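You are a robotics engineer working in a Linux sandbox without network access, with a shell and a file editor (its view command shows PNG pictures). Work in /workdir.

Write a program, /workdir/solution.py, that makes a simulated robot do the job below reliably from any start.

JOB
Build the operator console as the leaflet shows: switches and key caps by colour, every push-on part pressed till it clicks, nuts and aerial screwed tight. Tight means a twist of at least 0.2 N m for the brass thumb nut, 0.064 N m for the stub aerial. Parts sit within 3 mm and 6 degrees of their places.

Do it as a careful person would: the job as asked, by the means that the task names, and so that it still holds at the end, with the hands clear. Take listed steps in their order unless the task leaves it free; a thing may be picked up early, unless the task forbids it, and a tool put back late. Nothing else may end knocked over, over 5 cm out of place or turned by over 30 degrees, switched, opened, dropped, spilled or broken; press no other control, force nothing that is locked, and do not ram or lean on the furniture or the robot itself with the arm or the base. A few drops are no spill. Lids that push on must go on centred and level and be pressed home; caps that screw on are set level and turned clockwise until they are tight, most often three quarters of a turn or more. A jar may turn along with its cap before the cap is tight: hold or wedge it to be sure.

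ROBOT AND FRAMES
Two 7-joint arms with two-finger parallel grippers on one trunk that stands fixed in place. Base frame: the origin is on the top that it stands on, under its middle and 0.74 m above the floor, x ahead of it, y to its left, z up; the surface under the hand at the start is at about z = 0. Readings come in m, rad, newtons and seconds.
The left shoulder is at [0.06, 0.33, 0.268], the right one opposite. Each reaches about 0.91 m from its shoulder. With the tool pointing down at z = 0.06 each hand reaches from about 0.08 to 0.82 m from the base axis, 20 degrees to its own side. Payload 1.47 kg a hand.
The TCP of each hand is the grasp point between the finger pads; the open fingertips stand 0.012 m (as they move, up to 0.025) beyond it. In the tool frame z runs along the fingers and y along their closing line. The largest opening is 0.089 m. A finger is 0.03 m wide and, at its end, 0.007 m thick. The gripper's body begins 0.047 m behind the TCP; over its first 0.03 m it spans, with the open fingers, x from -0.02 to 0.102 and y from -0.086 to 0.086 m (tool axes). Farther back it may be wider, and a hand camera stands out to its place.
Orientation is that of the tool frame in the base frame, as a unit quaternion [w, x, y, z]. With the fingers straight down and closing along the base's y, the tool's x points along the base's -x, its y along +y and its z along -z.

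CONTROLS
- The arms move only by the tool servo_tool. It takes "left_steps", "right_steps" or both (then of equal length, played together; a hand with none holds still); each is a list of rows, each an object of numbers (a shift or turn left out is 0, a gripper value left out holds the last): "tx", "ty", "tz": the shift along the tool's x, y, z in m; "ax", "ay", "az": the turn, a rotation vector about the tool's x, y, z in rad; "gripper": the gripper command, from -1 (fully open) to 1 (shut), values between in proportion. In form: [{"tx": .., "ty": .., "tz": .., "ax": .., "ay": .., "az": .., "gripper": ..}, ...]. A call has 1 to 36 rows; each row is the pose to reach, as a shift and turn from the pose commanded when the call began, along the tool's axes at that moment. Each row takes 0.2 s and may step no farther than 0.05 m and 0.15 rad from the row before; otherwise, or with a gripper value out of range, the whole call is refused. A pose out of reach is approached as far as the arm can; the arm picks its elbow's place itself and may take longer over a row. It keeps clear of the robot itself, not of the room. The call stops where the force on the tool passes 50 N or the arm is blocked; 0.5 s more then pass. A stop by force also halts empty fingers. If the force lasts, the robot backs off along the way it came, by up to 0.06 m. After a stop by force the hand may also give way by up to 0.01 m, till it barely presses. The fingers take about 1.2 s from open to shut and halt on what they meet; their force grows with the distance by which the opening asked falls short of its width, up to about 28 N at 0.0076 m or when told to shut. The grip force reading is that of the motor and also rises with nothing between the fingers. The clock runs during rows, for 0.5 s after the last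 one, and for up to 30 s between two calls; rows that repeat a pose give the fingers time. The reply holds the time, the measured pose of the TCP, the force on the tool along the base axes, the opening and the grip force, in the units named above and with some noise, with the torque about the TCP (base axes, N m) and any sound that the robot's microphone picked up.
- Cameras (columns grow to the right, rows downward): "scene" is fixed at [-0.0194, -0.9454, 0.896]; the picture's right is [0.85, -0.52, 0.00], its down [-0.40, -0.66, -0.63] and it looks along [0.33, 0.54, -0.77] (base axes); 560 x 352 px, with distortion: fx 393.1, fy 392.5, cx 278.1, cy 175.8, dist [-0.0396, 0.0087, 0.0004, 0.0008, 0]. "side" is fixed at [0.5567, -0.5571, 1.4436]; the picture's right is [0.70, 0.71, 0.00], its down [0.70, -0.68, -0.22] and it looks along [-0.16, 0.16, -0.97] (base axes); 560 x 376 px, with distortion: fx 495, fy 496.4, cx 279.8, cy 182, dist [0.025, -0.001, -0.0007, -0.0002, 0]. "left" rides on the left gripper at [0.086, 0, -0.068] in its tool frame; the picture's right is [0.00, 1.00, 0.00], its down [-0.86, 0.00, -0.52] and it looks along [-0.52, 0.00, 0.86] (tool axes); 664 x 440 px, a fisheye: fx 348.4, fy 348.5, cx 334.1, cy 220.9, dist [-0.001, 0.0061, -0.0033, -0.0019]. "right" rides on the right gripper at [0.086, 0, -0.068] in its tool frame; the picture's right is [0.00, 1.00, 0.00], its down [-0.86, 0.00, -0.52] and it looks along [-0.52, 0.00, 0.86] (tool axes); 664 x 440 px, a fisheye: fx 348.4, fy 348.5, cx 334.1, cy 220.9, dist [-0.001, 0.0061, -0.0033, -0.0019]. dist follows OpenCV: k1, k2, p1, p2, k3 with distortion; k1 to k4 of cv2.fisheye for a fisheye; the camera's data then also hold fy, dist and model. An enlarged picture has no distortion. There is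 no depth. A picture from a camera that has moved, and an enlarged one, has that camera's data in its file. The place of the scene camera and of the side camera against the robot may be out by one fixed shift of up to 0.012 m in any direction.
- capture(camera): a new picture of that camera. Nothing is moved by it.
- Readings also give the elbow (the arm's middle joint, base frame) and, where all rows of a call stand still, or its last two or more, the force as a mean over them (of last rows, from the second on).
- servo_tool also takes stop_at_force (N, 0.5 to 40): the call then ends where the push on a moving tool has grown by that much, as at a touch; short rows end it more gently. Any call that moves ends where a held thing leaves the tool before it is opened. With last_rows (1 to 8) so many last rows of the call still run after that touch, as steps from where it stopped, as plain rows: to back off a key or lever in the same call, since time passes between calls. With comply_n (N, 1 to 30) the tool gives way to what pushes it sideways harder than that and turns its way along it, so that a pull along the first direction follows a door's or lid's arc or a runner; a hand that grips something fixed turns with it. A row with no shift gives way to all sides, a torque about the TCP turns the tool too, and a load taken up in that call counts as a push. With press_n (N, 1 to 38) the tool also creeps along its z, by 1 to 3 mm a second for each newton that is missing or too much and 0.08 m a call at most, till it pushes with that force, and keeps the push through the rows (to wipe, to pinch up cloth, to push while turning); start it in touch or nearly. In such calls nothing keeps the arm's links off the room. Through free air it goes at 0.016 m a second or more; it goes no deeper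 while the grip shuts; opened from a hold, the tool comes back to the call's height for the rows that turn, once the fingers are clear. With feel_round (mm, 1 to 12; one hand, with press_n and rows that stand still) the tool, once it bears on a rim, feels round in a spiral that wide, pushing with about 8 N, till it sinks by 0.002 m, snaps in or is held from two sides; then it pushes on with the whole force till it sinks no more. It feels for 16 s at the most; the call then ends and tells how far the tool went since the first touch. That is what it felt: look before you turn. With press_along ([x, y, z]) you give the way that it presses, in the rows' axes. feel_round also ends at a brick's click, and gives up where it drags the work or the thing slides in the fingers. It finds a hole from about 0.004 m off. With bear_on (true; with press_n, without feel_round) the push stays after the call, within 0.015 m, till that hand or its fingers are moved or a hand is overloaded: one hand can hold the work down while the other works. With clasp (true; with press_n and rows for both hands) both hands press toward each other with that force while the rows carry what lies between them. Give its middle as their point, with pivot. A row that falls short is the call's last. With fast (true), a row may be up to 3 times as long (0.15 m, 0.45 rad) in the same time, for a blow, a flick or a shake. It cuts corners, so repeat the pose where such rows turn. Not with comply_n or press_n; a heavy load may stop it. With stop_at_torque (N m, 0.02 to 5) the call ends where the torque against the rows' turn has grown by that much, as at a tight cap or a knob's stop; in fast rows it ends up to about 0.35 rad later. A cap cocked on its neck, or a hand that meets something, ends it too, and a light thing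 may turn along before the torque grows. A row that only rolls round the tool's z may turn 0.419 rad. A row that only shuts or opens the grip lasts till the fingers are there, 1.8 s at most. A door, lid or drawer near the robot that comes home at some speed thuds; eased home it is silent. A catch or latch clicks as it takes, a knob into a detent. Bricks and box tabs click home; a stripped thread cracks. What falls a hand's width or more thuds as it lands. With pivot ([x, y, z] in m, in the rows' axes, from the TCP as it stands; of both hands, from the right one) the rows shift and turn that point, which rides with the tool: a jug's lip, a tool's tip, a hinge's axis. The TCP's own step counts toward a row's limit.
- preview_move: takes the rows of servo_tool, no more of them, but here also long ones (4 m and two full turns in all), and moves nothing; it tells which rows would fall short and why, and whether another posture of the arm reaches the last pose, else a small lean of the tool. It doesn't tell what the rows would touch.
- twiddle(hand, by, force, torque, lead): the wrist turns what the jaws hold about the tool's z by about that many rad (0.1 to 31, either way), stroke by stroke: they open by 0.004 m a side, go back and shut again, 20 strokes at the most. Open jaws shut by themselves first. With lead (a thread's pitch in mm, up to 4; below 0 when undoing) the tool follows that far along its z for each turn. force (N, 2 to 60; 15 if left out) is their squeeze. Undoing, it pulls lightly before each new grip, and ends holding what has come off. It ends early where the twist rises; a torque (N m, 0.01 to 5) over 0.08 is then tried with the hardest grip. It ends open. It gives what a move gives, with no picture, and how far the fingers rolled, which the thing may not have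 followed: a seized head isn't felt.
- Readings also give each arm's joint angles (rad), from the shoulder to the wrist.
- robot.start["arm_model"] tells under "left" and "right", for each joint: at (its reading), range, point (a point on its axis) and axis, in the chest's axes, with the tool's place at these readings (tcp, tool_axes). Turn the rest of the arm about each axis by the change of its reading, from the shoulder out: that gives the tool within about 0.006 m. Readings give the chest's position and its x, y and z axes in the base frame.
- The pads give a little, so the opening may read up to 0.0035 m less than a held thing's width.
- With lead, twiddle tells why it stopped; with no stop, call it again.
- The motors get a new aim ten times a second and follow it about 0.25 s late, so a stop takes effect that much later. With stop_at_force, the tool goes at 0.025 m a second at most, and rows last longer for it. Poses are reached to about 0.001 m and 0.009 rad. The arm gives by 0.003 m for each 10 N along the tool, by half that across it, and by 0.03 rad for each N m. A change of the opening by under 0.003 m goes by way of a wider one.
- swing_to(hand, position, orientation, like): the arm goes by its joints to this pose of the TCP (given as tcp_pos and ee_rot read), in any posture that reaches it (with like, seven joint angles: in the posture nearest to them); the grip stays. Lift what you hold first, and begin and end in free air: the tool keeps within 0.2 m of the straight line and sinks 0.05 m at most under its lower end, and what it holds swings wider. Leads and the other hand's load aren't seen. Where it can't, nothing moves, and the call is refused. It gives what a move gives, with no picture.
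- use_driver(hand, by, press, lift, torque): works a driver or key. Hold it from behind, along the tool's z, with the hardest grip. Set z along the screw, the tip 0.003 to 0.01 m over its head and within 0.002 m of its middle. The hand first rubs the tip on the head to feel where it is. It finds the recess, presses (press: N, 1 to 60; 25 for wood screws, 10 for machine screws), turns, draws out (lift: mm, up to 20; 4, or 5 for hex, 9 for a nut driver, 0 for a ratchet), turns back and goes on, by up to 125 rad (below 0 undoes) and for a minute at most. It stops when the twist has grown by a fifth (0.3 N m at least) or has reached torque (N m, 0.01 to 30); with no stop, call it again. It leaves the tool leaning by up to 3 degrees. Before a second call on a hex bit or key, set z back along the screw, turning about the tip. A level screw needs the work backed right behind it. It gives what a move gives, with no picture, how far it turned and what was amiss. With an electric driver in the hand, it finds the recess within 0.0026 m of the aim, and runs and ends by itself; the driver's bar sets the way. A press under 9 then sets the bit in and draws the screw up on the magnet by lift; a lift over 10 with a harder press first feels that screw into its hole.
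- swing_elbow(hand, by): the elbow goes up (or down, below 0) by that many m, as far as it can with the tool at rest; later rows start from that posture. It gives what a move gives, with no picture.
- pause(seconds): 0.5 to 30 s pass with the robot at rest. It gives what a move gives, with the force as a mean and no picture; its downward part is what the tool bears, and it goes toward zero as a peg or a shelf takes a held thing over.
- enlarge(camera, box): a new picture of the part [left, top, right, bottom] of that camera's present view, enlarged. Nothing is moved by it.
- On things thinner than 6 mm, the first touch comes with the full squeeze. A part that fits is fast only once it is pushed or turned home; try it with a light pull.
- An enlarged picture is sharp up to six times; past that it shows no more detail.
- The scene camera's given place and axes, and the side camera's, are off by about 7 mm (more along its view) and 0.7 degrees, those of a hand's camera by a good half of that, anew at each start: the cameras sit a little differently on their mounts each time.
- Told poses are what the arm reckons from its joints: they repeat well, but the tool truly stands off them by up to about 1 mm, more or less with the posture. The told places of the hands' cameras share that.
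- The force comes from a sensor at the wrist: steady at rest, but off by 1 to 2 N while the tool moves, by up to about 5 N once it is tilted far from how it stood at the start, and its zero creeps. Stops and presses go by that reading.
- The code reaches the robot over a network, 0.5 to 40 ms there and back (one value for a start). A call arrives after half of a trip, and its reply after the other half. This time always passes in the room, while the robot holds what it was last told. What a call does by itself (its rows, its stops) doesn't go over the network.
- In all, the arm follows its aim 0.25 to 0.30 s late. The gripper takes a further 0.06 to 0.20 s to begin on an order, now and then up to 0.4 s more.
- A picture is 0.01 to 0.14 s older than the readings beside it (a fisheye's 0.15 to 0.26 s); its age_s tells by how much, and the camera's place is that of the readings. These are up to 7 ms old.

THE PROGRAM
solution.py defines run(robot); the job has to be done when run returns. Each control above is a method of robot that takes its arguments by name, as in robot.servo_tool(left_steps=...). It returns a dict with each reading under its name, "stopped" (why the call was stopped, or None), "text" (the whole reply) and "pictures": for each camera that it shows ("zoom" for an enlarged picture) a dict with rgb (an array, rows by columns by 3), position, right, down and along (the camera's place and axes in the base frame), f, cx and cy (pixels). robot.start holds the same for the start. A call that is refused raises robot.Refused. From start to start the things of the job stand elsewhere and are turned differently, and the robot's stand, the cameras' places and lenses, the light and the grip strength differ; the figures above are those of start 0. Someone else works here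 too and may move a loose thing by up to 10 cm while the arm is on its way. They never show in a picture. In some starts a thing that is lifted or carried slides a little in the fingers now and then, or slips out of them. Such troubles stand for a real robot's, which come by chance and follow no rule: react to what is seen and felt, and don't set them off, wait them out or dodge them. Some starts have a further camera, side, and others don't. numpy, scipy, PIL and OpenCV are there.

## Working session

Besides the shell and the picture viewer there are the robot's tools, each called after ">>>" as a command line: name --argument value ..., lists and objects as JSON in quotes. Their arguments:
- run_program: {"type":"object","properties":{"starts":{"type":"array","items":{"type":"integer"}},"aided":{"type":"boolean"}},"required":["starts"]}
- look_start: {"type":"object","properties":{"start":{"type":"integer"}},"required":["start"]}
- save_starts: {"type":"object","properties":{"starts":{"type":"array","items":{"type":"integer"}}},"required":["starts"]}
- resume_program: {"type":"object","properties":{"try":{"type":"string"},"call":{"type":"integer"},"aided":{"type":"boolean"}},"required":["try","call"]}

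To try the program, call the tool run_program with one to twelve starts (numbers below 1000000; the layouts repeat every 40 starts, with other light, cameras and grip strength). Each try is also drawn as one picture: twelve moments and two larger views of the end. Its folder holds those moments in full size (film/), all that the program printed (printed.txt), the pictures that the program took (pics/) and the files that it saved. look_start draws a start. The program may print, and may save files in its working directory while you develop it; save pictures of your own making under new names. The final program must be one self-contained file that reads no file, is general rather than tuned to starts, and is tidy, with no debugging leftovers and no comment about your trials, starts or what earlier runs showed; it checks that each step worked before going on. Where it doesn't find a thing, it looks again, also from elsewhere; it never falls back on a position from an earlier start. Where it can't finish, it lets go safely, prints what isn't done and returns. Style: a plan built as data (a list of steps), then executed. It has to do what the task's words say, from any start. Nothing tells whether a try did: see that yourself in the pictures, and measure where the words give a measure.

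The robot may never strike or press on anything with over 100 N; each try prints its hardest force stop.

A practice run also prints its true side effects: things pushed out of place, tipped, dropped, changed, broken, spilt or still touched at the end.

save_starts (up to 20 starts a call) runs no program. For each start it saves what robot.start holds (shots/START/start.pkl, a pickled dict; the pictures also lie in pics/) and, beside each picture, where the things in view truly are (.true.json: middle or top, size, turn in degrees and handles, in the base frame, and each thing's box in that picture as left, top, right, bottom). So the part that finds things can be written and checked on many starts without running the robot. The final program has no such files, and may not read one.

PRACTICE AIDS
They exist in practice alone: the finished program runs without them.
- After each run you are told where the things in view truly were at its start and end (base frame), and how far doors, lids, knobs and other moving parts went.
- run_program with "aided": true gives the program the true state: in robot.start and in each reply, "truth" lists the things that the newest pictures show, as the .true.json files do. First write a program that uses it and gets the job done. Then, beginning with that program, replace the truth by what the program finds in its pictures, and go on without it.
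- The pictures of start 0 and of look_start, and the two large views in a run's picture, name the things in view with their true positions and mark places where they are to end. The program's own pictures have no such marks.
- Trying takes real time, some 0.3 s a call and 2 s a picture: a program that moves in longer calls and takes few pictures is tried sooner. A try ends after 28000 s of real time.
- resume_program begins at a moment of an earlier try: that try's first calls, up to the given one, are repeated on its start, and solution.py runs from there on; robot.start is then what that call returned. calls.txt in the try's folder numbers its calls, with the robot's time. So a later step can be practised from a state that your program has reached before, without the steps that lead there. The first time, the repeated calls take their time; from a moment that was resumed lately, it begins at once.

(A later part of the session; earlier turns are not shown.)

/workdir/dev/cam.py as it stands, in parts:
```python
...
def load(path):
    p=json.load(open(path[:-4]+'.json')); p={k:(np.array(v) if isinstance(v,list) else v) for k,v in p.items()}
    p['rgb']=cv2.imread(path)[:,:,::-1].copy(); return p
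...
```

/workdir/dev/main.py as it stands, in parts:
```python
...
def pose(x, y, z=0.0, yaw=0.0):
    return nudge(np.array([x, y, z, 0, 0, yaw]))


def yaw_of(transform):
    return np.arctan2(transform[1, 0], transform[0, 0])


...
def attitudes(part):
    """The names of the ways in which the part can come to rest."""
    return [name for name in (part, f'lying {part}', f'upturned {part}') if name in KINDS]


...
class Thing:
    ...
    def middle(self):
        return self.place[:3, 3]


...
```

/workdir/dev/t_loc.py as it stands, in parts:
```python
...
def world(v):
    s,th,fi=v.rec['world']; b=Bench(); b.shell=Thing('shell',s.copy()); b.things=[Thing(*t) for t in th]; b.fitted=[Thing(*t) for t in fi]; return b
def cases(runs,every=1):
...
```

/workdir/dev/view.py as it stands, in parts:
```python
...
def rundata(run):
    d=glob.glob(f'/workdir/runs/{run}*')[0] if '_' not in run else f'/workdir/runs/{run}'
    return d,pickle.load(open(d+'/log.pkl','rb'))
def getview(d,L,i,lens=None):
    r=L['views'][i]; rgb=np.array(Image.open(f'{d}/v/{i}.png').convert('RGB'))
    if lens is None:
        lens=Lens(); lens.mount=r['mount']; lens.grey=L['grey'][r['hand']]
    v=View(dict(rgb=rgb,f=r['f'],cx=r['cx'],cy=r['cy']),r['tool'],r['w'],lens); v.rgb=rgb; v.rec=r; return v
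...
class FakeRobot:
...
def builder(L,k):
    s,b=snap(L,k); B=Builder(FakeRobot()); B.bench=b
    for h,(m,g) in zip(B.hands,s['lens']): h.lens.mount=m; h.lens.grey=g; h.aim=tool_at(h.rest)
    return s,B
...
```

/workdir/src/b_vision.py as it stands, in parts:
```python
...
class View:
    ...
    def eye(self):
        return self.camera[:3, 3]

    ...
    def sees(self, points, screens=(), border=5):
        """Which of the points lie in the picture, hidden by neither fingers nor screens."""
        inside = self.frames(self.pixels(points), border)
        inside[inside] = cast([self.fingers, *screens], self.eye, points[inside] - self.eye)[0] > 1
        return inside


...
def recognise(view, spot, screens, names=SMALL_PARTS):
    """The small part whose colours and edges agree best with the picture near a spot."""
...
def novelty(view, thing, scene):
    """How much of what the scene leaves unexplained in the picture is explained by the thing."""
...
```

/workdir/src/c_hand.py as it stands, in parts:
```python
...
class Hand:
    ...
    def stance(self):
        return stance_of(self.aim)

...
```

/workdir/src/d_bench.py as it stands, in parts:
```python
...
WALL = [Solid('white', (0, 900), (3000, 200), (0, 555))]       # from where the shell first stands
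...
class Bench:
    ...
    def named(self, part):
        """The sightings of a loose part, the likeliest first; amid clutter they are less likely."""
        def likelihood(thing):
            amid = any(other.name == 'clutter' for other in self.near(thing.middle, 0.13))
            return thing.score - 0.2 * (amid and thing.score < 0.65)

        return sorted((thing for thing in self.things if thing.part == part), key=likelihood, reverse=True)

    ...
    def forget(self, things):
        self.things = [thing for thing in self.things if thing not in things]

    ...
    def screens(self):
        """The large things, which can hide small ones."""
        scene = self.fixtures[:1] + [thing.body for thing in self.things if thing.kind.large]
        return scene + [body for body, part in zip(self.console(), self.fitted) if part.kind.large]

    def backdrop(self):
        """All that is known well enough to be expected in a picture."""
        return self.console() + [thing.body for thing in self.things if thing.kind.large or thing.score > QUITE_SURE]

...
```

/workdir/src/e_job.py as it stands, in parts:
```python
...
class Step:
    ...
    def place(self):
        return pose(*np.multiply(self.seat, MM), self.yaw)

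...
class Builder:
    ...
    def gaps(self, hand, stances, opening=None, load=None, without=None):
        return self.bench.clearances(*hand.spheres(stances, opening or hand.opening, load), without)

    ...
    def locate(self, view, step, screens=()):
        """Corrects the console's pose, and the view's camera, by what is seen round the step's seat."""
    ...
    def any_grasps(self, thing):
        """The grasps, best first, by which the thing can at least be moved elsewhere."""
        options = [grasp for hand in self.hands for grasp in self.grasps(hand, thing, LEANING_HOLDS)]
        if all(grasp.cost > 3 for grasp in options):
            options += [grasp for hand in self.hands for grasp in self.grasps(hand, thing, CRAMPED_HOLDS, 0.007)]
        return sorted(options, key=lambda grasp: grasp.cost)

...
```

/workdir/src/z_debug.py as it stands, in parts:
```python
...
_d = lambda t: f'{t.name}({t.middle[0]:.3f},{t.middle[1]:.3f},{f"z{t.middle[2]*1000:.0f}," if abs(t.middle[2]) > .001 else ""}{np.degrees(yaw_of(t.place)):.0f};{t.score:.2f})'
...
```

```bash
cd /workdir/dev; cat > t_g.py <<'E'
from t_loc import *
main._d=lambda t: f'{t.name}({t.middle[0]:.3f},{t.middle[1]:.3f},z{t.middle[2]*1000:.0f},{np.degrees(yaw_of(t.place)):.0f};{t.score:.2f})'
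def show(B,t):
    B.bench.fixtures.append((WALL,B.bench.shell.place)); t0=time.time(); G=B.any_grasps(t); print(main._d(t),len(G),f'{time.time()-t0:.1f}s')
    for g in G[:3]:
        print('  ',g.hand.name,g.stance.round(3),g.load.middle.round(4),g.play,round(g.cost,2),B.gaps(g.hand,g.stance,g.width+g.play,without=t).round(4))
d,L=rundata('022_start75'); s,B=builder(L,2); show(B,B.bench.named('battery')[0])
d,L=rundata('022_start36'); s,B=builder(L,-1); B.bench=world(getview(d,L,len(L['views'])-1)); show(B,B.bench.named('green cap')[0])
d,L=rundata('022_start58'); s,B=builder(L,-1); B.bench.forget(B.bench.named('aerial')); t=Thing('lying aerial',pose(.392,.107,0,np.radians(-168)),.4,True); B.bench.things.append(t); show(B,t)
B.bench.forget([t])
for r in L['views'][107:]:
    if 'comb' in r['tag']: continue
    v=getview(d,L,r['i'])
    if norm(r['point'][:2]-t.middle[:2])>.03: continue
    s=recognise(v,t.middle,B.bench.screens(),attitudes('aerial')); print(r['i'],round(v.eye[2],2),r['point'].round(3),main._d(s),round(novelty(v,s,B.bench.backdrop()),2), v.sees(t.middle[None]+[0,0,.01],B.bench.screens(),60))
E
OMP_NUM_THREADS=1 timeout 500 python3 t_g.py
```

```text
battery(0.650,-0.144,z0,89;0.67) 3 0.8s
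   right [ 0.65  -0.142  0.029  4.697 -0.12 ] [0.0008 0.     0.0291] 0.007 3.04 [0.0053]
   right [ 0.65  -0.137  0.028  4.697 -0.12 ] [-0.0042  0.      0.0291] 0.007 3.48 [0.0047]
   right [ 0.65  -0.132  0.028  4.697 -0.12 ] [-0.0092  0.      0.0291] 0.007 3.95 [0.0042]
green cap(0.401,-0.311,z-0,0;0.77) 24 2.2s
   right [ 0.401 -0.321  0.028  4.712  0.   ] [0.01  0.    0.028] 0.007 2.15 [0.0106]
   right [ 0.401 -0.324  0.029  1.571 -0.12 ] [-0.0093  0.      0.0305] 0.007 2.19 [0.011]
   right [ 0.401 -0.321  0.028  1.571  0.   ] [-0.01   0.     0.028] 0.007 2.28 [0.0106]
lying aerial(0.392,0.107,z0,-168;0.40) 38 1.6s
   right [ 0.412  0.111  0.031 -2.932  0.   ] [-0.02   -0.      0.0312] 0.007 2.74 [0.0095]
   left [ 0.414  0.112  0.029 -2.932 -0.12 ] [-0.0192 -0.      0.0317] 0.007 2.84 [0.0099]
   right [ 0.414  0.112  0.029 -2.932 -0.12 ] [-0.0192 -0.      0.0317] 0.007 2.87 [0.0099]
108 0.18 [ 0.405  0.107 -0.   ] aerial(0.406,0.108,z0,0;0.08) 0.17 [ True]
114 0.24 [0.392 0.109 0.   ] aerial(0.405,0.110,z-0,-0;0.40) 0.6 [ True]
115 0.24 [0.39  0.106 0.   ] aerial(0.404,0.109,z-0,-0;0.42) 0.61 [ True]
116 0.18 [ 0.404  0.109 -0.   ] lying aerial(0.376,0.085,z0,-11;0.14) 0.02 [ True]
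122 0.24 [0.39  0.106 0.   ] aerial(0.404,0.110,z0,0;0.44) 0.6 [ True]
123 0.18 [0.404 0.11  0.   ] aerial(0.405,0.106,z-0,0;0.10) 0.02 [ True]
129 0.24 [0.39  0.108 0.   ] aerial(0.404,0.110,z0,-0;0.40) 0.6 [ True]
130 0.24 [0.39  0.106 0.   ] lying aerial(0.390,0.106,z-0,-167;0.39) 0.71 [ True]
131 0.24 [0.39  0.106 0.   ] lying aerial(0.390,0.106,z-0,-167;0.38) 0.7 [ True]
132 0.24 [0.39  0.106 0.   ] aerial(0.404,0.110,z0,-0;0.43) 0.59 [ True]
133 0.18 [ 0.404  0.11  -0.   ] lying aerial(0.374,0.084,z0,-6;0.17) -0.12 [ True]
139 0.24 [0.394 0.108 0.   ] aerial(0.405,0.110,z0,0;0.40) 0.59 [ True]
140 0.24 [0.39  0.106 0.   ] aerial(0.404,0.110,z0,0;0.44) 0.59 [ True]
141 0.18 [ 0.404  0.109 -0.   ] aerial(0.404,0.109,z0,-0;0.09) 0.18 [ True]
164 0.18 [0.408 0.111 0.   ] aerial(0.406,0.107,z-0,0;0.15) 0.39 [ True]
165 0.18 [0.412 0.113 0.   ] lying aerial(0.378,0.084,z0,177;0.19) -0.02 [ True]
```

```bash
cd /workdir/dev; cat > t_loc3.py <<'E'
from t_loc import *
rng=np.random.default_rng(0); out=[]
for r,v,b,step,ref,scr,cam in cases(sys.argv[1:],1):
    B=Builder(FakeRobot()); B.bench=b; T=[]; main.trace=lambda *a,**k: T.append(a)
    try: B.locate(v,step,scr); e=norm((b.shell.place@step.place-ref@step.place)[:2,3])*1000
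    except Loss: e=-1
    out.append((e,T[0][1]))
    if e>.6 or e<0 or T[0][1]<.53: print(r,v.rec['i'],step.part,v.rec['tag'],round(e,2),[round(t[1],2) for t in T],flush=True)
out=np.array(out); print(len(out),np.percentile(out[:,0],[50,90,99]),np.percentile(out[:,1],[0,1,10]))
E
(OMP_NUM_THREADS=1 timeout 560 python3 t_loc3.py 022_start58 022_start33 018_start20 022_start39 022_start56 022_start32 018_start21 018_start22 > ../tmp/c1.txt &  OMP_NUM_THREADS=1 timeout 560 python3 t_loc3.py 022_start48 022_start66 022_start37 022_start38 022_start36 022_start42 018_start24 018_start29 018_start31 > ../tmp/c2.txt; wait); cat ../tmp/c1.txt ../tmp/c2.txt
```

```text
022_start58 35 battery  guide after 3.85 [np.float64(0.8), np.float64(0.75), np.float64(0.74)]
022_start58 67 plate  guide 1.03 [np.float64(0.75), np.float64(0.9), np.float64(0.8)]
022_start58 78 nut  held guide held 0.9 [np.float64(0.61), np.float64(0.91), np.float64(0.52)]
022_start58 82 red cap  held guide held 1.06 [np.float64(0.75), np.float64(0.92), np.float64(0.75)]
022_start58 90 yellow cap  held guide held 0.86 [np.float64(0.53), np.float64(0.84), np.float64(0.74)]
022_start58 94 green cap  held guide held 0.93 [np.float64(0.8), np.float64(0.87), np.float64(0.69)]
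022_start58 106 aerial  held guide held 3.85 [np.float64(0.61), np.float64(0.82), np.float64(0.6)]
022_start33 64 plate  guide 0.76 [np.float64(0.82), np.float64(0.8), np.float64(0.77)]
022_start33 72 nut  guide after 0.71 [np.float64(0.85), np.float64(0.81), np.float64(0.94)]
022_start33 77 nut  guide after 0.78 [np.float64(0.66), np.float64(0.83), np.float64(0.72)]
022_start33 80 red cap  held guide held 0.76 [np.float64(0.78), np.float64(0.95), np.float64(0.94)]
022_start33 84 blue cap  held guide held 1.32 [np.float64(0.76), np.float64(0.93), np.float64(0.9)]
022_start33 89 yellow cap  held guide held 1.26 [np.float64(0.66), np.float64(0.82), np.float64(0.85)]
022_start33 93 green cap  held guide held 1.29 [np.float64(0.58), np.float64(0.85), np.float64(0.74)]
022_start33 94 green cap  guide after 0.62 [np.float64(0.58), np.float64(0.85), 0.0]
022_start33 101 grip  held guide held 0.84 [np.float64(0.93), np.float64(0.98), np.float64(0.74)]
022_start33 105 aerial  held guide held 1.32 [np.float64(0.62), np.float64(0.85), np.float64(0.74)]
022_start33 106 aerial  guide after 1.27 [np.float64(0.62), np.float64(0.99), np.float64(0.89)]
018_start20 80 nut  held guide held 1.05 [np.float64(0.75), np.float64(0.84), np.float64(0.71)]
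018_start20 106 knob  held guide held 1.57 [np.float64(0.68), np.float64(0.8), np.float64(0.64)]
018_start20 114 aerial  held guide held 1.21 [np.float64(0.61), np.float64(0.69), np.float64(0.57)]
018_start20 115 aerial  guide after 1.68 [np.float64(0.49), np.float64(0.59), np.float64(0.32)]
022_start39 66 plate  guide 1.02 [np.float64(0.69), np.float64(0.83), np.float64(0.76)]
022_start39 73 nut  held guide held 0.77 [np.float64(0.63), np.float64(0.87), np.float64(0.65)]
022_start39 78 nut  guide after 0.78 [np.float64(0.74), np.float64(1.0), np.float64(0.76)]
022_start39 81 red cap  held guide held 1.21 [np.float64(0.63), np.float64(0.98), np.float64(0.71)]
022_start39 85 blue cap  held guide held 1.35 [np.float64(0.77), np.float64(0.9), np.float64(0.85)]
022_start39 89 yellow cap  held guide held 1.26 [np.float64(0.69), np.float64(0.85), np.float64(0.86)]
022_start39 93 green cap  held guide held 1.32 [np.float64(0.57), np.float64(0.85), np.float64(0.82)]
022_start39 101 grip  held guide held 0.77 [np.float64(0.67), np.float64(0.87), np.float64(0.54)]
022_start39 105 aerial  held guide held 1.17 [np.float64(0.65), np.float64(0.91), np.float64(0.66)]
022_start39 106 aerial  guide after 1.84 [np.float64(0.53), np.float64(0.49), np.float64(0.25)]
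022_start56 71 plate  guide 0.84 [np.float64(0.67), np.float64(0.85), np.float64(0.77)]
022_start56 75 plate  guide -1 [np.float64(0.27)]
022_start56 85 plate  guide 9.31 [np.float64(0.72), np.float64(0.86), np.float64(0.79)]
022_start56 99 nut  held guide held 1.63 [np.float64(0.65), np.float64(0.86), np.float64(0.51)]
018_start21 71 plate  guide 1.03 [np.float64(0.74), np.float64(0.8), np.float64(0.76)]
018_start21 78 nut  held guide held 1.22 [np.float64(0.51), np.float64(0.89), np.float64(0.55)]
018_start21 83 nut  guide after 0.14 [np.float64(0.5), np.float64(0.72), np.float64(0.3)]
018_start21 86 red cap  held guide held 1.3 [np.float64(0.75), np.float64(0.98), np.float64(0.93)]
018_start21 90 blue cap  held guide held 1.46 [np.float64(0.79), np.float64(0.94), np.float64(0.87)]
018_start21 94 yellow cap  held guide held 0.73 [np.float64(0.69), np.float64(0.82), np.float64(0.79)]
018_start21 106 grip  held guide held 1.37 [np.float64(0.79), np.float64(0.93), np.float64(0.8)]
018_start21 110 aerial  held guide held 0.72 [np.float64(0.74), np.float64(0.95), np.float64(0.83)]
018_start22 77 plate  guide 1.38 [np.float64(0.69), np.float64(0.89), np.float64(0.77)]
018_start22 81 plate  guide 1.31 [np.float64(0.69), np.float64(0.91), np.float64(0.79)]
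018_start22 89 nut  guide after 0.65 [np.float64(0.85), np.float64(0.9), np.float64(0.89)]
018_start22 99 red cap  held guide held 1.11 [np.float64(0.76), np.float64(0.99), np.float64(0.92)]
018_start22 103 blue cap  held guide held 1.27 [np.float64(0.81), np.float64(0.95), np.float64(0.86)]
018_start22 107 yellow cap  held guide held 1.33 [np.float64(0.66), np.float64(0.83), np.float64(0.88)]
018_start22 111 green cap  held guide held 1.4 [np.float64(0.66), np.float64(0.84), np.float64(0.76)]
018_start22 115 knob  held guide held 1.44 [np.float64(0.7), np.float64(0.84), np.float64(0.5)]
018_start22 119 grip  held guide held 1.0 [np.float64(0.86), np.float64(0.99), np.float64(0.79)]
272 [0.1578 1.1685 2.4185] [0.2713 0.5084 0.6302]
022_start48 69 plate  guide 1.07 [np.float64(0.76), np.float64(0.82), np.float64(0.83)]
022_start48 76 nut  held guide held 0.78 [np.float64(0.7), np.float64(0.9), np.float64(0.6)]
022_start48 103 knob  held guide held 1.48 [np.float64(0.73), np.float64(0.89), np.float64(0.5)]
022_start48 111 aerial  held guide held 0.85 [np.float64(0.62), np.float64(0.97), np.float64(0.67)]
022_start48 112 aerial  guide after 1.4 [np.float64(0.67), np.float64(1.0), np.float64(0.68)]
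022_start66 70 plate  guide 1.11 [np.float64(0.74), np.float64(0.88), np.float64(0.78)]
022_start66 77 nut  held guide held 1.09 [np.float64(0.5), np.float64(0.8), np.float64(0.64)]
022_start66 85 red cap  held guide held 0.81 [np.float64(0.75), np.float64(0.95), np.float64(0.84)]
022_start66 89 blue cap  held guide held 1.01 [np.float64(0.61), np.float64(0.85), np.float64(0.82)]
022_start66 93 yellow cap  held guide held 1.14 [np.float64(0.69), np.float64(0.86), np.float64(0.88)]
022_start66 97 green cap  held guide held 1.42 [np.float64(0.56), np.float64(0.87), np.float64(0.9)]
022_start66 107 grip  held guide held 1.19 [np.float64(0.69), np.float64(0.96), np.float64(0.63)]
022_start66 111 aerial  held guide held 1.31 [np.float64(0.51), np.float64(0.69), np.float64(0.72)]
022_start66 112 aerial  guide after 1.18 [np.float64(0.71), np.float64(0.9), np.float64(0.78)]
022_start37 78 plate  guide 0.87 [np.float64(0.76), np.float64(0.88), np.float64(0.8)]
022_start37 86 nut  guide after 1.49 [np.float64(0.77), np.float64(0.87), np.float64(0.82)]
022_start37 90 nut  guide after 0.69 [np.float64(0.68), np.float64(0.79), np.float64(0.6)]
022_start37 127 grip  held guide held 1.22 [np.float64(0.8), np.float64(0.97), np.float64(0.82)]
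022_start37 131 aerial  held guide held 0.65 [np.float64(0.72), np.float64(0.89), np.float64(0.79)]
022_start38 62 plate  guide 0.68 [np.float64(0.77), np.float64(0.82), np.float64(0.79)]
022_start38 77 red cap  held guide held 0.66 [np.float64(0.73), np.float64(0.95), np.float64(0.94)]
022_start38 109 aerial  guide after 0.72 [np.float64(0.82), np.float64(1.0), np.float64(0.65)]
022_start36 63 plate  guide 1.25 [np.float64(0.71), np.float64(0.77), np.float64(0.76)]
022_start36 70 nut  held guide held 0.87 [np.float64(0.49), np.float64(0.62), np.float64(0.55)]
022_start36 71 nut  guide after 1.98 [np.float64(0.71), np.float64(0.92), np.float64(0.85)]
022_start36 74 nut  held guide held 0.66 [np.float64(0.64), np.float64(0.93), np.float64(0.62)]
022_start36 78 red cap  held guide held 1.65 [np.float64(0.72), np.float64(0.94), np.float64(0.94)]
022_start36 82 blue cap  held guide held 1.89 [np.float64(0.76), np.float64(0.89), np.float64(0.78)]
022_start36 86 yellow cap  held guide held 1.74 [np.float64(0.6), np.float64(0.81), np.float64(0.73)]
018_start24 32 battery  held guide held 0.89 [np.float64(0.81), np.float64(0.79), np.float64(0.79)]
018_start24 87 plate  guide 0.94 [np.float64(0.73), np.float64(0.88), np.float64(0.82)]
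018_start24 91 plate  guide 1.01 [np.float64(0.68), np.float64(0.89), np.float64(0.81)]
018_start24 98 nut  held guide held 0.63 [np.float64(0.59), np.float64(0.85), np.float64(0.6)]
018_start24 102 nut  held guide held 0.64 [np.float64(0.58), np.float64(0.88), np.float64(0.54)]
018_start24 103 nut  guide after 0.2 [np.float64(0.52), np.float64(0.77), np.float64(0.34)]
018_start24 106 red cap  held guide held 1.77 [np.float64(0.68), np.float64(0.99), np.float64(0.83)]
018_start24 110 blue cap  held guide held 2.04 [np.float64(0.68), np.float64(0.93), np.float64(0.71)]
018_start24 119 yellow cap  held guide held 2.0 [np.float64(0.59), np.float64(0.83), np.float64(0.88)]
018_start24 123 green cap  held guide held 1.81 [np.float64(0.58), np.float64(0.85), np.float64(0.72)]
018_start24 131 grip  held guide held 0.95 [np.float64(0.86), np.float64(0.95), np.float64(0.8)]
018_start24 135 aerial  held guide held 1.3 [np.float64(0.61), np.float64(0.86), np.float64(0.81)]
018_start24 136 aerial  guide after 1.41 [np.float64(0.61), np.float64(1.0), np.float64(0.89)]
018_start29 63 plate  guide 0.69 [np.float64(0.8), np.float64(0.88), np.float64(0.8)]
018_start29 82 blue cap  held guide held 1.0 [np.float64(0.58), np.float64(0.84), np.float64(0.72)]
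018_start29 86 yellow cap  held guide held 1.06 [np.float64(0.68), np.float64(0.82), np.float64(0.74)]
018_start29 90 green cap  held guide held 1.22 [np.float64(0.57), np.float64(0.87), np.float64(0.6)]
018_start29 98 grip  held guide held 0.73 [np.float64(0.83), np.float64(0.87), np.float64(0.56)]
018_start29 103 aerial  guide after 2.1 [np.float64(0.5), np.float64(0.57), np.float64(0.26)]
018_start31 63 plate  guide 1.0 [np.float64(0.72), np.float64(0.88), np.float64(0.79)]
018_start31 65 plate  guide 0.92 [np.float64(0.73), np.float64(0.87), np.float64(0.8)]
018_start31 72 nut  held guide held 1.71 [np.float64(0.61), np.float64(0.84), np.float64(0.68)]
018_start31 77 nut  guide after 0.63 [np.float64(0.77), np.float64(1.0), np.float64(0.79)]
018_start31 80 red cap  held guide held 0.9 [np.float64(0.68), np.float64(1.0), np.float64(0.73)]
018_start31 84 blue cap  held guide held 0.8 [np.float64(0.78), np.float64(0.9), np.float64(0.85)]
018_start31 88 yellow cap  held guide held 0.65 [np.float64(0.76), np.float64(0.83), np.float64(0.87)]
018_start31 104 aerial  held guide held 0.93 [np.float64(0.72), np.float64(0.82), np.float64(0.72)]
018_start31 105 aerial  guide after 0.9 [np.float64(0.47), np.float64(0.44), np.float64(0.25)]
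311 [0.1437 0.9509 1.9728] [0.4675 0.5008 0.6162]
```

```bash
cd /workdir; wc -l src/*.py; cat dev/build.sh; cat src/a_shapes.py
```

```text
  296 src/a_shapes.py
  305 src/b_vision.py
  299 src/c_hand.py
  191 src/d_bench.py
  716 src/e_job.py
   75 src/z_debug.py
 1882 total
#!/bin/bash
cd /workdir; cat src/[a-z]_*.py > solution.py; python3 -m py_compile solution.py && echo built $(wc -l < solution.py)
"""Builds the operator console.

The hand cameras survey the bench, and every part is recognised and measured by matching a
simple solid model of it to the pictures. PLAN lists the leaflet's steps; each is carried out
by the hand that reaches best, and is checked by sight, touch and sound before the next one.
Lengths are in metres, except in the tables of shapes and steps, which are in millimetres.
"""
import re
from contextlib import suppress
from copy import copy
from dataclasses import dataclass
from itertools import islice

import cv2
import numpy as np
from numpy.linalg import inv, norm
from scipy.spatial.transform import Rotation

MM = 0.001
QUARTER = np.pi / 2


# ------------------------------------------------------------------------------ geometry

def wrap(angle):
    return (angle + np.pi) % (2 * np.pi) - np.pi


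def nudge(step):
    """The transform of a shift and a rotation vector."""
    out = np.eye(4)
    out[:3, 3] = step[:3]
    out[:3, :3] = Rotation.from_rotvec(step[3:]).as_matrix()
    return out


def step_of(transform):
    return np.r_[transform[:3, 3], Rotation.from_matrix(transform[:3, :3]).as_rotvec()]


def pose(x, y, z=0.0, yaw=0.0):
    return nudge(np.array([x, y, z, 0, 0, yaw]))


def yaw_of(transform):
    return np.arctan2(transform[1, 0], transform[0, 0])


def apply(transform, points):
    return np.asarray(points) @ transform[:3, :3].T + transform[:3, 3]


class Solid:
    """An upright box (size is a pair) or cylinder (size is a diameter), given in mm.

    It may be bored through, taper to another size at its top, and lean along y.
    """

    def __init__(self, colour, heights, size, at=(0, 0), bore=None, top=None, lean=0):
        self.colour = colour
        self.round = np.ndim(size) == 0
        self.low = np.array([*at, heights[0]]) * MM
        self.high = np.array([at[0], at[1] + lean, heights[1]]) * MM
        walls = [(size, size if top is None else top)] + ([] if bore is None else [(bore, bore)])
        self.walls = [np.array([np.ones(2) * end for end in wall]) * MM / 2 for wall in walls]
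        self.faces = [self.planes(wall) for wall in self.walls]
        self.bounds = self.planes([self.walls[0].max(0)] * 2)
        self.frame, self.top = np.eye(4), self.high[2]

    def turned(self, frame):
        """A copy of the solid in another attitude."""
        other = copy(self)
        other.bounds, *other.faces = (
            (normals @ frame[:3, :3].T, offsets - normals @ inv(frame)[:3, 3])
            for normals, offsets in [self.bounds, *self.faces])
        other.frame = frame
        other.top = other.outline(np.zeros(3), MM)[0][:, 2].max()
        return other

    def planes(self, wall):
        sides = 20 if self.round else 4
        angle = np.arange(sides) * 2 * np.pi / sides
        out = np.c_[np.cos(angle), np.sin(angle)]
        low, high = (out @ end[:2] + (half[0] if self.round else np.abs(out) @ half)
                     for end, half in zip((self.low, self.high), wall))
        slope = (low - high) / (self.high[2] - self.low[2])
        normals = np.vstack([[0, 0, 1], [0, 0, -1], np.c_[out, slope]])
        offsets = np.r_[self.high[2], -self.low[2], low + slope * self.low[2]]
        length = norm(normals, axis=1)
        return normals / length[:, None], offsets / length

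    def depth(self, eye, rays):
        """How far along each ray the solid begins; infinite where the ray misses it."""
        spans = []
        for normals, offsets in self.faces:
            rate = normals @ rays.T + 1e-15
            cut = (offsets - normals @ eye)[:, None] / rate
            spans.append((np.where(rate < 0, cut, -np.inf).max(0),
                          np.where(rate > 0, cut, np.inf).min(0)))
        enter, leave = spans[0]
        for into, out in spans[1:]:
            enter = np.where((into <= enter + 1e-9) & (out > enter), out + 1e-9, enter)
        return np.where((enter < leave) & (enter > 0), enter, np.inf)

    def shades(self, points):
        """The colours of points on the solid, which are lighter where it faces up."""
        normals, offsets = self.faces[0]
        upward = (normals[:, 2:] * (normals @ points.T - offsets[:, None] > -1e-6)).max(0)
        dim = 0.4 if self.colour in ('steel', 'brass') else 0.55
        return np.outer(dim + (1 - dim) * upward ** 3, COLOURS[self.colour])

    def distance(self, points):
        """At least how far each point is from the solid; below zero inside it."""
        bounds, outer, *bore = (normals @ points.T - offsets[:, None]
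                                for normals, offsets in [self.bounds, *self.faces])
        return np.max([bounds.max(0), outer.max(0), *(-wall[2:].max(0) for wall in bore)], 0)

    def outline(self, eye, gap):
        """Points along the edges and silhouette lines, with the lines' directions."""
        points, directions, lines = [], [], []
        for low, high in self.walls:
            if self.round:
                count = int(np.clip(2 * np.pi * low[0] / gap, 16, 60))
                angle = np.arange(count) * 2 * np.pi / count
                out = np.c_[np.cos(angle), np.sin(angle), 0 * angle]
                points += [self.low + out * low[0], self.high + out * high[0]]
                directions += [np.cross([0, 0, 1], out)] * 2
                to_eye = apply(inv(self.frame), eye) - self.low
                radius = low[0] + (high[0] - low[0]) * to_eye[2] / (self.high[2] - self.low[2])
                if norm(to_eye[:2]) > abs(radius):
                    spread = np.arccos(radius / norm(to_eye[:2]))
                    for turn in np.arctan2(to_eye[1], to_eye[0]) + np.array([spread, -spread]):
                        out = np.array([np.cos(turn), np.sin(turn), 0])
                        lines.append((self.low + out * low[0], self.high + out * high[0]))
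            else:
                signs = np.array([[1, 1, 0], [-1, 1, 0], [-1, -1, 0], [1, -1, 0]])
                foot, head = self.low + signs * [*low, 0], self.high + signs * [*high, 0]
                for i in range(4):
                    lines += [(foot[i], foot[i - 1]), (head[i], head[i - 1]), (foot[i], head[i])]
        for start, end in lines:
            length = norm(end - start)
            count = int(min(length / gap, 40))
            if count > 1:
                points.append(np.linspace(start, end, count + 2)[1:-1])
                directions.append(np.tile((end - start) / length, (count, 1)))
        return apply(self.frame, np.vstack(points)), np.vstack(directions) @ self.frame[:3, :3].T


def cast(scene, eye, rays):
    """The depth and the colour that each ray meets in a scene, a list of (solids, pose)."""
    nearest, colours = np.full(len(rays), np.inf), np.ones((len(rays), 3))
    for solids, place in scene:
        start, ways = apply(inv(place), eye), rays @ place[:3, :3]
        for solid in solids:
            depth = solid.depth(start, ways)
            hit = depth < nearest
            if hit.any():
                nearest[hit] = depth[hit]
                colours[hit] = solid.shades(start + ways[hit] * depth[hit, None])
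    return nearest, colours


# ------------------------------------------------------------------------------ the kit

# Colours as multiples of the bench's grey.
COLOURS = dict(
    black=(.25, .23, .23), grey=(1, .96, .96), steel=(1.2, 1.12, 1.08), white=(1.85, 1.8, 1.7),
    cream=(1.55, 1.43, 1.3), pcb=(.38, .68, .44), lcd=(.8, .9, .7), shade=(.75, .75, .75),
    red=(1.4, .25, .2), blue=(.25, .58, 1.25), yellow=(1.7, 1.25, .12), green=(.22, .9, .44),
    orange=(1.7, .69, .2), brass=(1.22, .78, .14), felt=(1.5, 1.55, .15))
KEYS = dict(red=64, blue=34, yellow=4, green=-26)


def mark(colour, height, size, at=(0, 0)):
    return Solid(colour, (height - .01, height + .02), size, at)


def chamfered(colour, heights, size, at=(0, 0), chamfer=1):
    low, high = heights
    return [Solid(colour, (low, high - chamfer), size, at),
            Solid(colour, (high - chamfer, high), size, at, top=size - 2 * chamfer)]


@dataclass
class Kind:
    solids: list
    turns: int = 0          # yaws in which it looks the same; 0 if it is round
    widths: tuple = ()      # between jaws that close along its y and, if they may, its x
    tips: float = 0         # height of the fingertips over its foot
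    hold: tuple = (0, 0)    # where the jaws take it
    large: bool = False
    tipped: str = ''        # what a toppled part becomes when it is tipped over towards its x

    def __post_init__(self):
        self.widths, self.tips = np.array(self.widths, ndmin=1) * MM, self.tips * MM
        self.hold = np.array([*self.hold, 0]) * MM
        self.points = np.vstack([solid.outline(np.zeros(3), MM)[0] for solid in self.solids])
        self.size = np.ptp(self.points, axis=0)

    def toppled(self, quarters, tipped):
        """The kind as it lies when it has fallen backwards by so many quarter turns."""
        frame = nudge(np.array([0, 0, 0, 0, -quarters * QUARTER, 0]))
        points = apply(frame, self.points)
        size = np.ptp(points, axis=0)
        frame[:3, 3] = -points.min(0) - size * [0.5, 0.5, 0]
        return Kind([solid.turned(frame) for solid in self.solids], self.turns if quarters == 2 else 1,
                    size[1::-1] / MM, size[2] / MM / 2 - 3, tipped=tipped)


KINDS = {
    'shell': Kind([
        Solid('black', (3, 30.7), (259.8, 159.8), bore=(252.3, 152.3)),
        Solid('grey', (3, 8.6), (252.3, 152.3)),
        Solid('black', (8.6, 12.8), (56.5, 38.5), (0, 47), bore=(51.7, 33.7)),
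        Solid('black', (3, 22), (20.8, 20.8), (60, 94)),
        *chamfered('brass', (22, 28.3), 5.8, (60, 94)),
        *(Solid('black', (8.6, 13.9), 27.1, (x, 47), bore=20.6) for x in (-68, 68)),
        *(Solid('grey', (8.6, 30.7), 14.1, (x, 30)) for x in (-112, 112)),
        *(solid for x in (-112, 112) for solid in chamfered('grey', (30.7, 42.7), 8.4, (x, 30))),
        *(solid for x in (-89, 89) for solid in chamfered('grey', (8.6, 21), 6, (x, -56)))],
        1, large=True),
    'board': Kind([
        Solid('pcb', (0, 3), (199.7, 79.6)),
        Solid('steel', (3, 16.3), (31.9, 19.8), (0, 19)),
        Solid('black', (3, 6.6), (34.1, 34.1), (-72, 4), bore=(29.2, 29.2)),
        Solid('cream', (3, 6.6), (25.2, 25.2), (68, 24), bore=(20.4, 20.4)),
        *(Solid(colour, (3, 6.6), (21.1, 21.1), (x, -18), bore=(16.3, 16.3))
          for colour, x in KEYS.items())], 1, (20, 32), 6, (0, 19), True),
    'plate': Kind([
        Solid('cream', (0, 3), (260, 160)),
        Solid('black', (3, 17.4), (56.6, 27.2), (0, 6)),
        mark('lcd', 17.4, (48.2, 18.2), (0, 6)),
        mark('shade', 3, 22.1, (-72, -22)),
        mark('shade', 3, 14.1, (68, -2)),
        *(mark('shade', 3, 10.1, (x, 30)) for x in (-112, 112)),
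        *(mark('shade', 3, 13.1, (x, -44)) for x in KEYS.values())], 1, (28, 57), 6, (0, 6), True),
    'leaflet': Kind([Solid('white', (0, 258), (422, 194), top=(422, 44), lean=75)], 1, large=True),
    'ball': Kind([Solid('shade', (0, 25), 70, top=92), Solid('felt', (25, 58), 66, top=56),
                  Solid('felt', (58, 74), 56, top=20)], large=True),
    'clutter': Kind([Solid('shade', (0, 40), 36)]),
    'motor': Kind([*chamfered('steel', (0, 18.6), 19.8, chamfer=0.85), Solid('brass', (18.6, 21.1), 12)],
                  0, 20, 7),
    'battery': Kind([Solid('blue', (0, 19.3), (31.2, 49.6)), mark('white', 19.3, (22.2, 40.1))],
                    2, (50, 32), 6.5),
    'encoder': Kind([Solid('cream', (0, 15.5), (19, 19)), *chamfered('steel', (15.5, 32.9), 6)],
                    4, (19, 19), 6),
    'joystick': Kind([Solid('black', (0, 15.6), (27.7, 27.7)), Solid('steel', (15.6, 16.9), 22.2, top=7.9),
                      *chamfered('steel', (16.9, 35.7), 7.9)], 4, (28, 28), 6),
    'nut': Kind([Solid('brass', (0, 5), 18), Solid('brass', (5, 16.1), 25), mark('black', 16.1, 8.7)],
                0, 25.6, 5),
    'knob': Kind(chamfered('orange', (0, 16.3), 28, chamfer=0.85), 0, 28, 4),
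    'grip': Kind([Solid('black', (0, 14), 17.8), Solid('black', (14, 16.3), 17.8, top=25),
                  Solid('black', (16.3, 30.8), 25), Solid('black', (30.8, 35.1), 25, top=21.1)], 0, 25, 16),
    'aerial': Kind([Solid('black', (0, 17), 18.5), Solid('black', (17, 45), 15.8, top=14.2),
                    Solid('black', (45, 49.4), 14.2, top=11)], 0, 18, 18),
    **{f'{colour} switch': Kind([Solid(colour, (0, 15.4), (14.9, 14.9)), *chamfered('white', (15.4, 30.8), 6)],
                                4, (15, 15), 6) for colour in KEYS},
    **{f'{colour} cap': Kind([Solid(colour, (0, 10.8), 20), Solid(colour, (10.8, 13), 20, top=18.2)],
                             0, 20, 3) for colour in KEYS},
}
SMALL_PARTS = [name for name, kind in KINDS.items() if kind.tips and not kind.large]
KINDS.update({f'lying {name}': KINDS[name].toppled(1, name) for name in SMALL_PARTS})
KINDS.update({f'upturned {name}': KINDS[name].toppled(2, f'lying {name}') for name in SMALL_PARTS
              if 2 * KINDS[name].solids[-1].walls[0][1, 0] > 0.3 * KINDS[name].size[2]})


def attitudes(part):
    """The names of the ways in which the part can come to rest."""
    return [name for name in (part, f'lying {part}', f'upturned {part}') if name in KINDS]


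@dataclass(eq=False)
class Thing:
    name: str
    place: np.ndarray
    score: float = 1.0
    stray: bool = False     # it has fallen or was tipped, so it may be any way up

    @property
    def kind(self):
        return KINDS[self.name]

    @property
    def part(self):
        """Its name, whichever way up it is."""
        return self.name.split(maxsplit=1)[1] if self.kind.tipped else self.name

    @property
    def body(self):
        return self.kind.solids, self.place

    @property
    def middle(self):
        return self.place[:3, 3]
```

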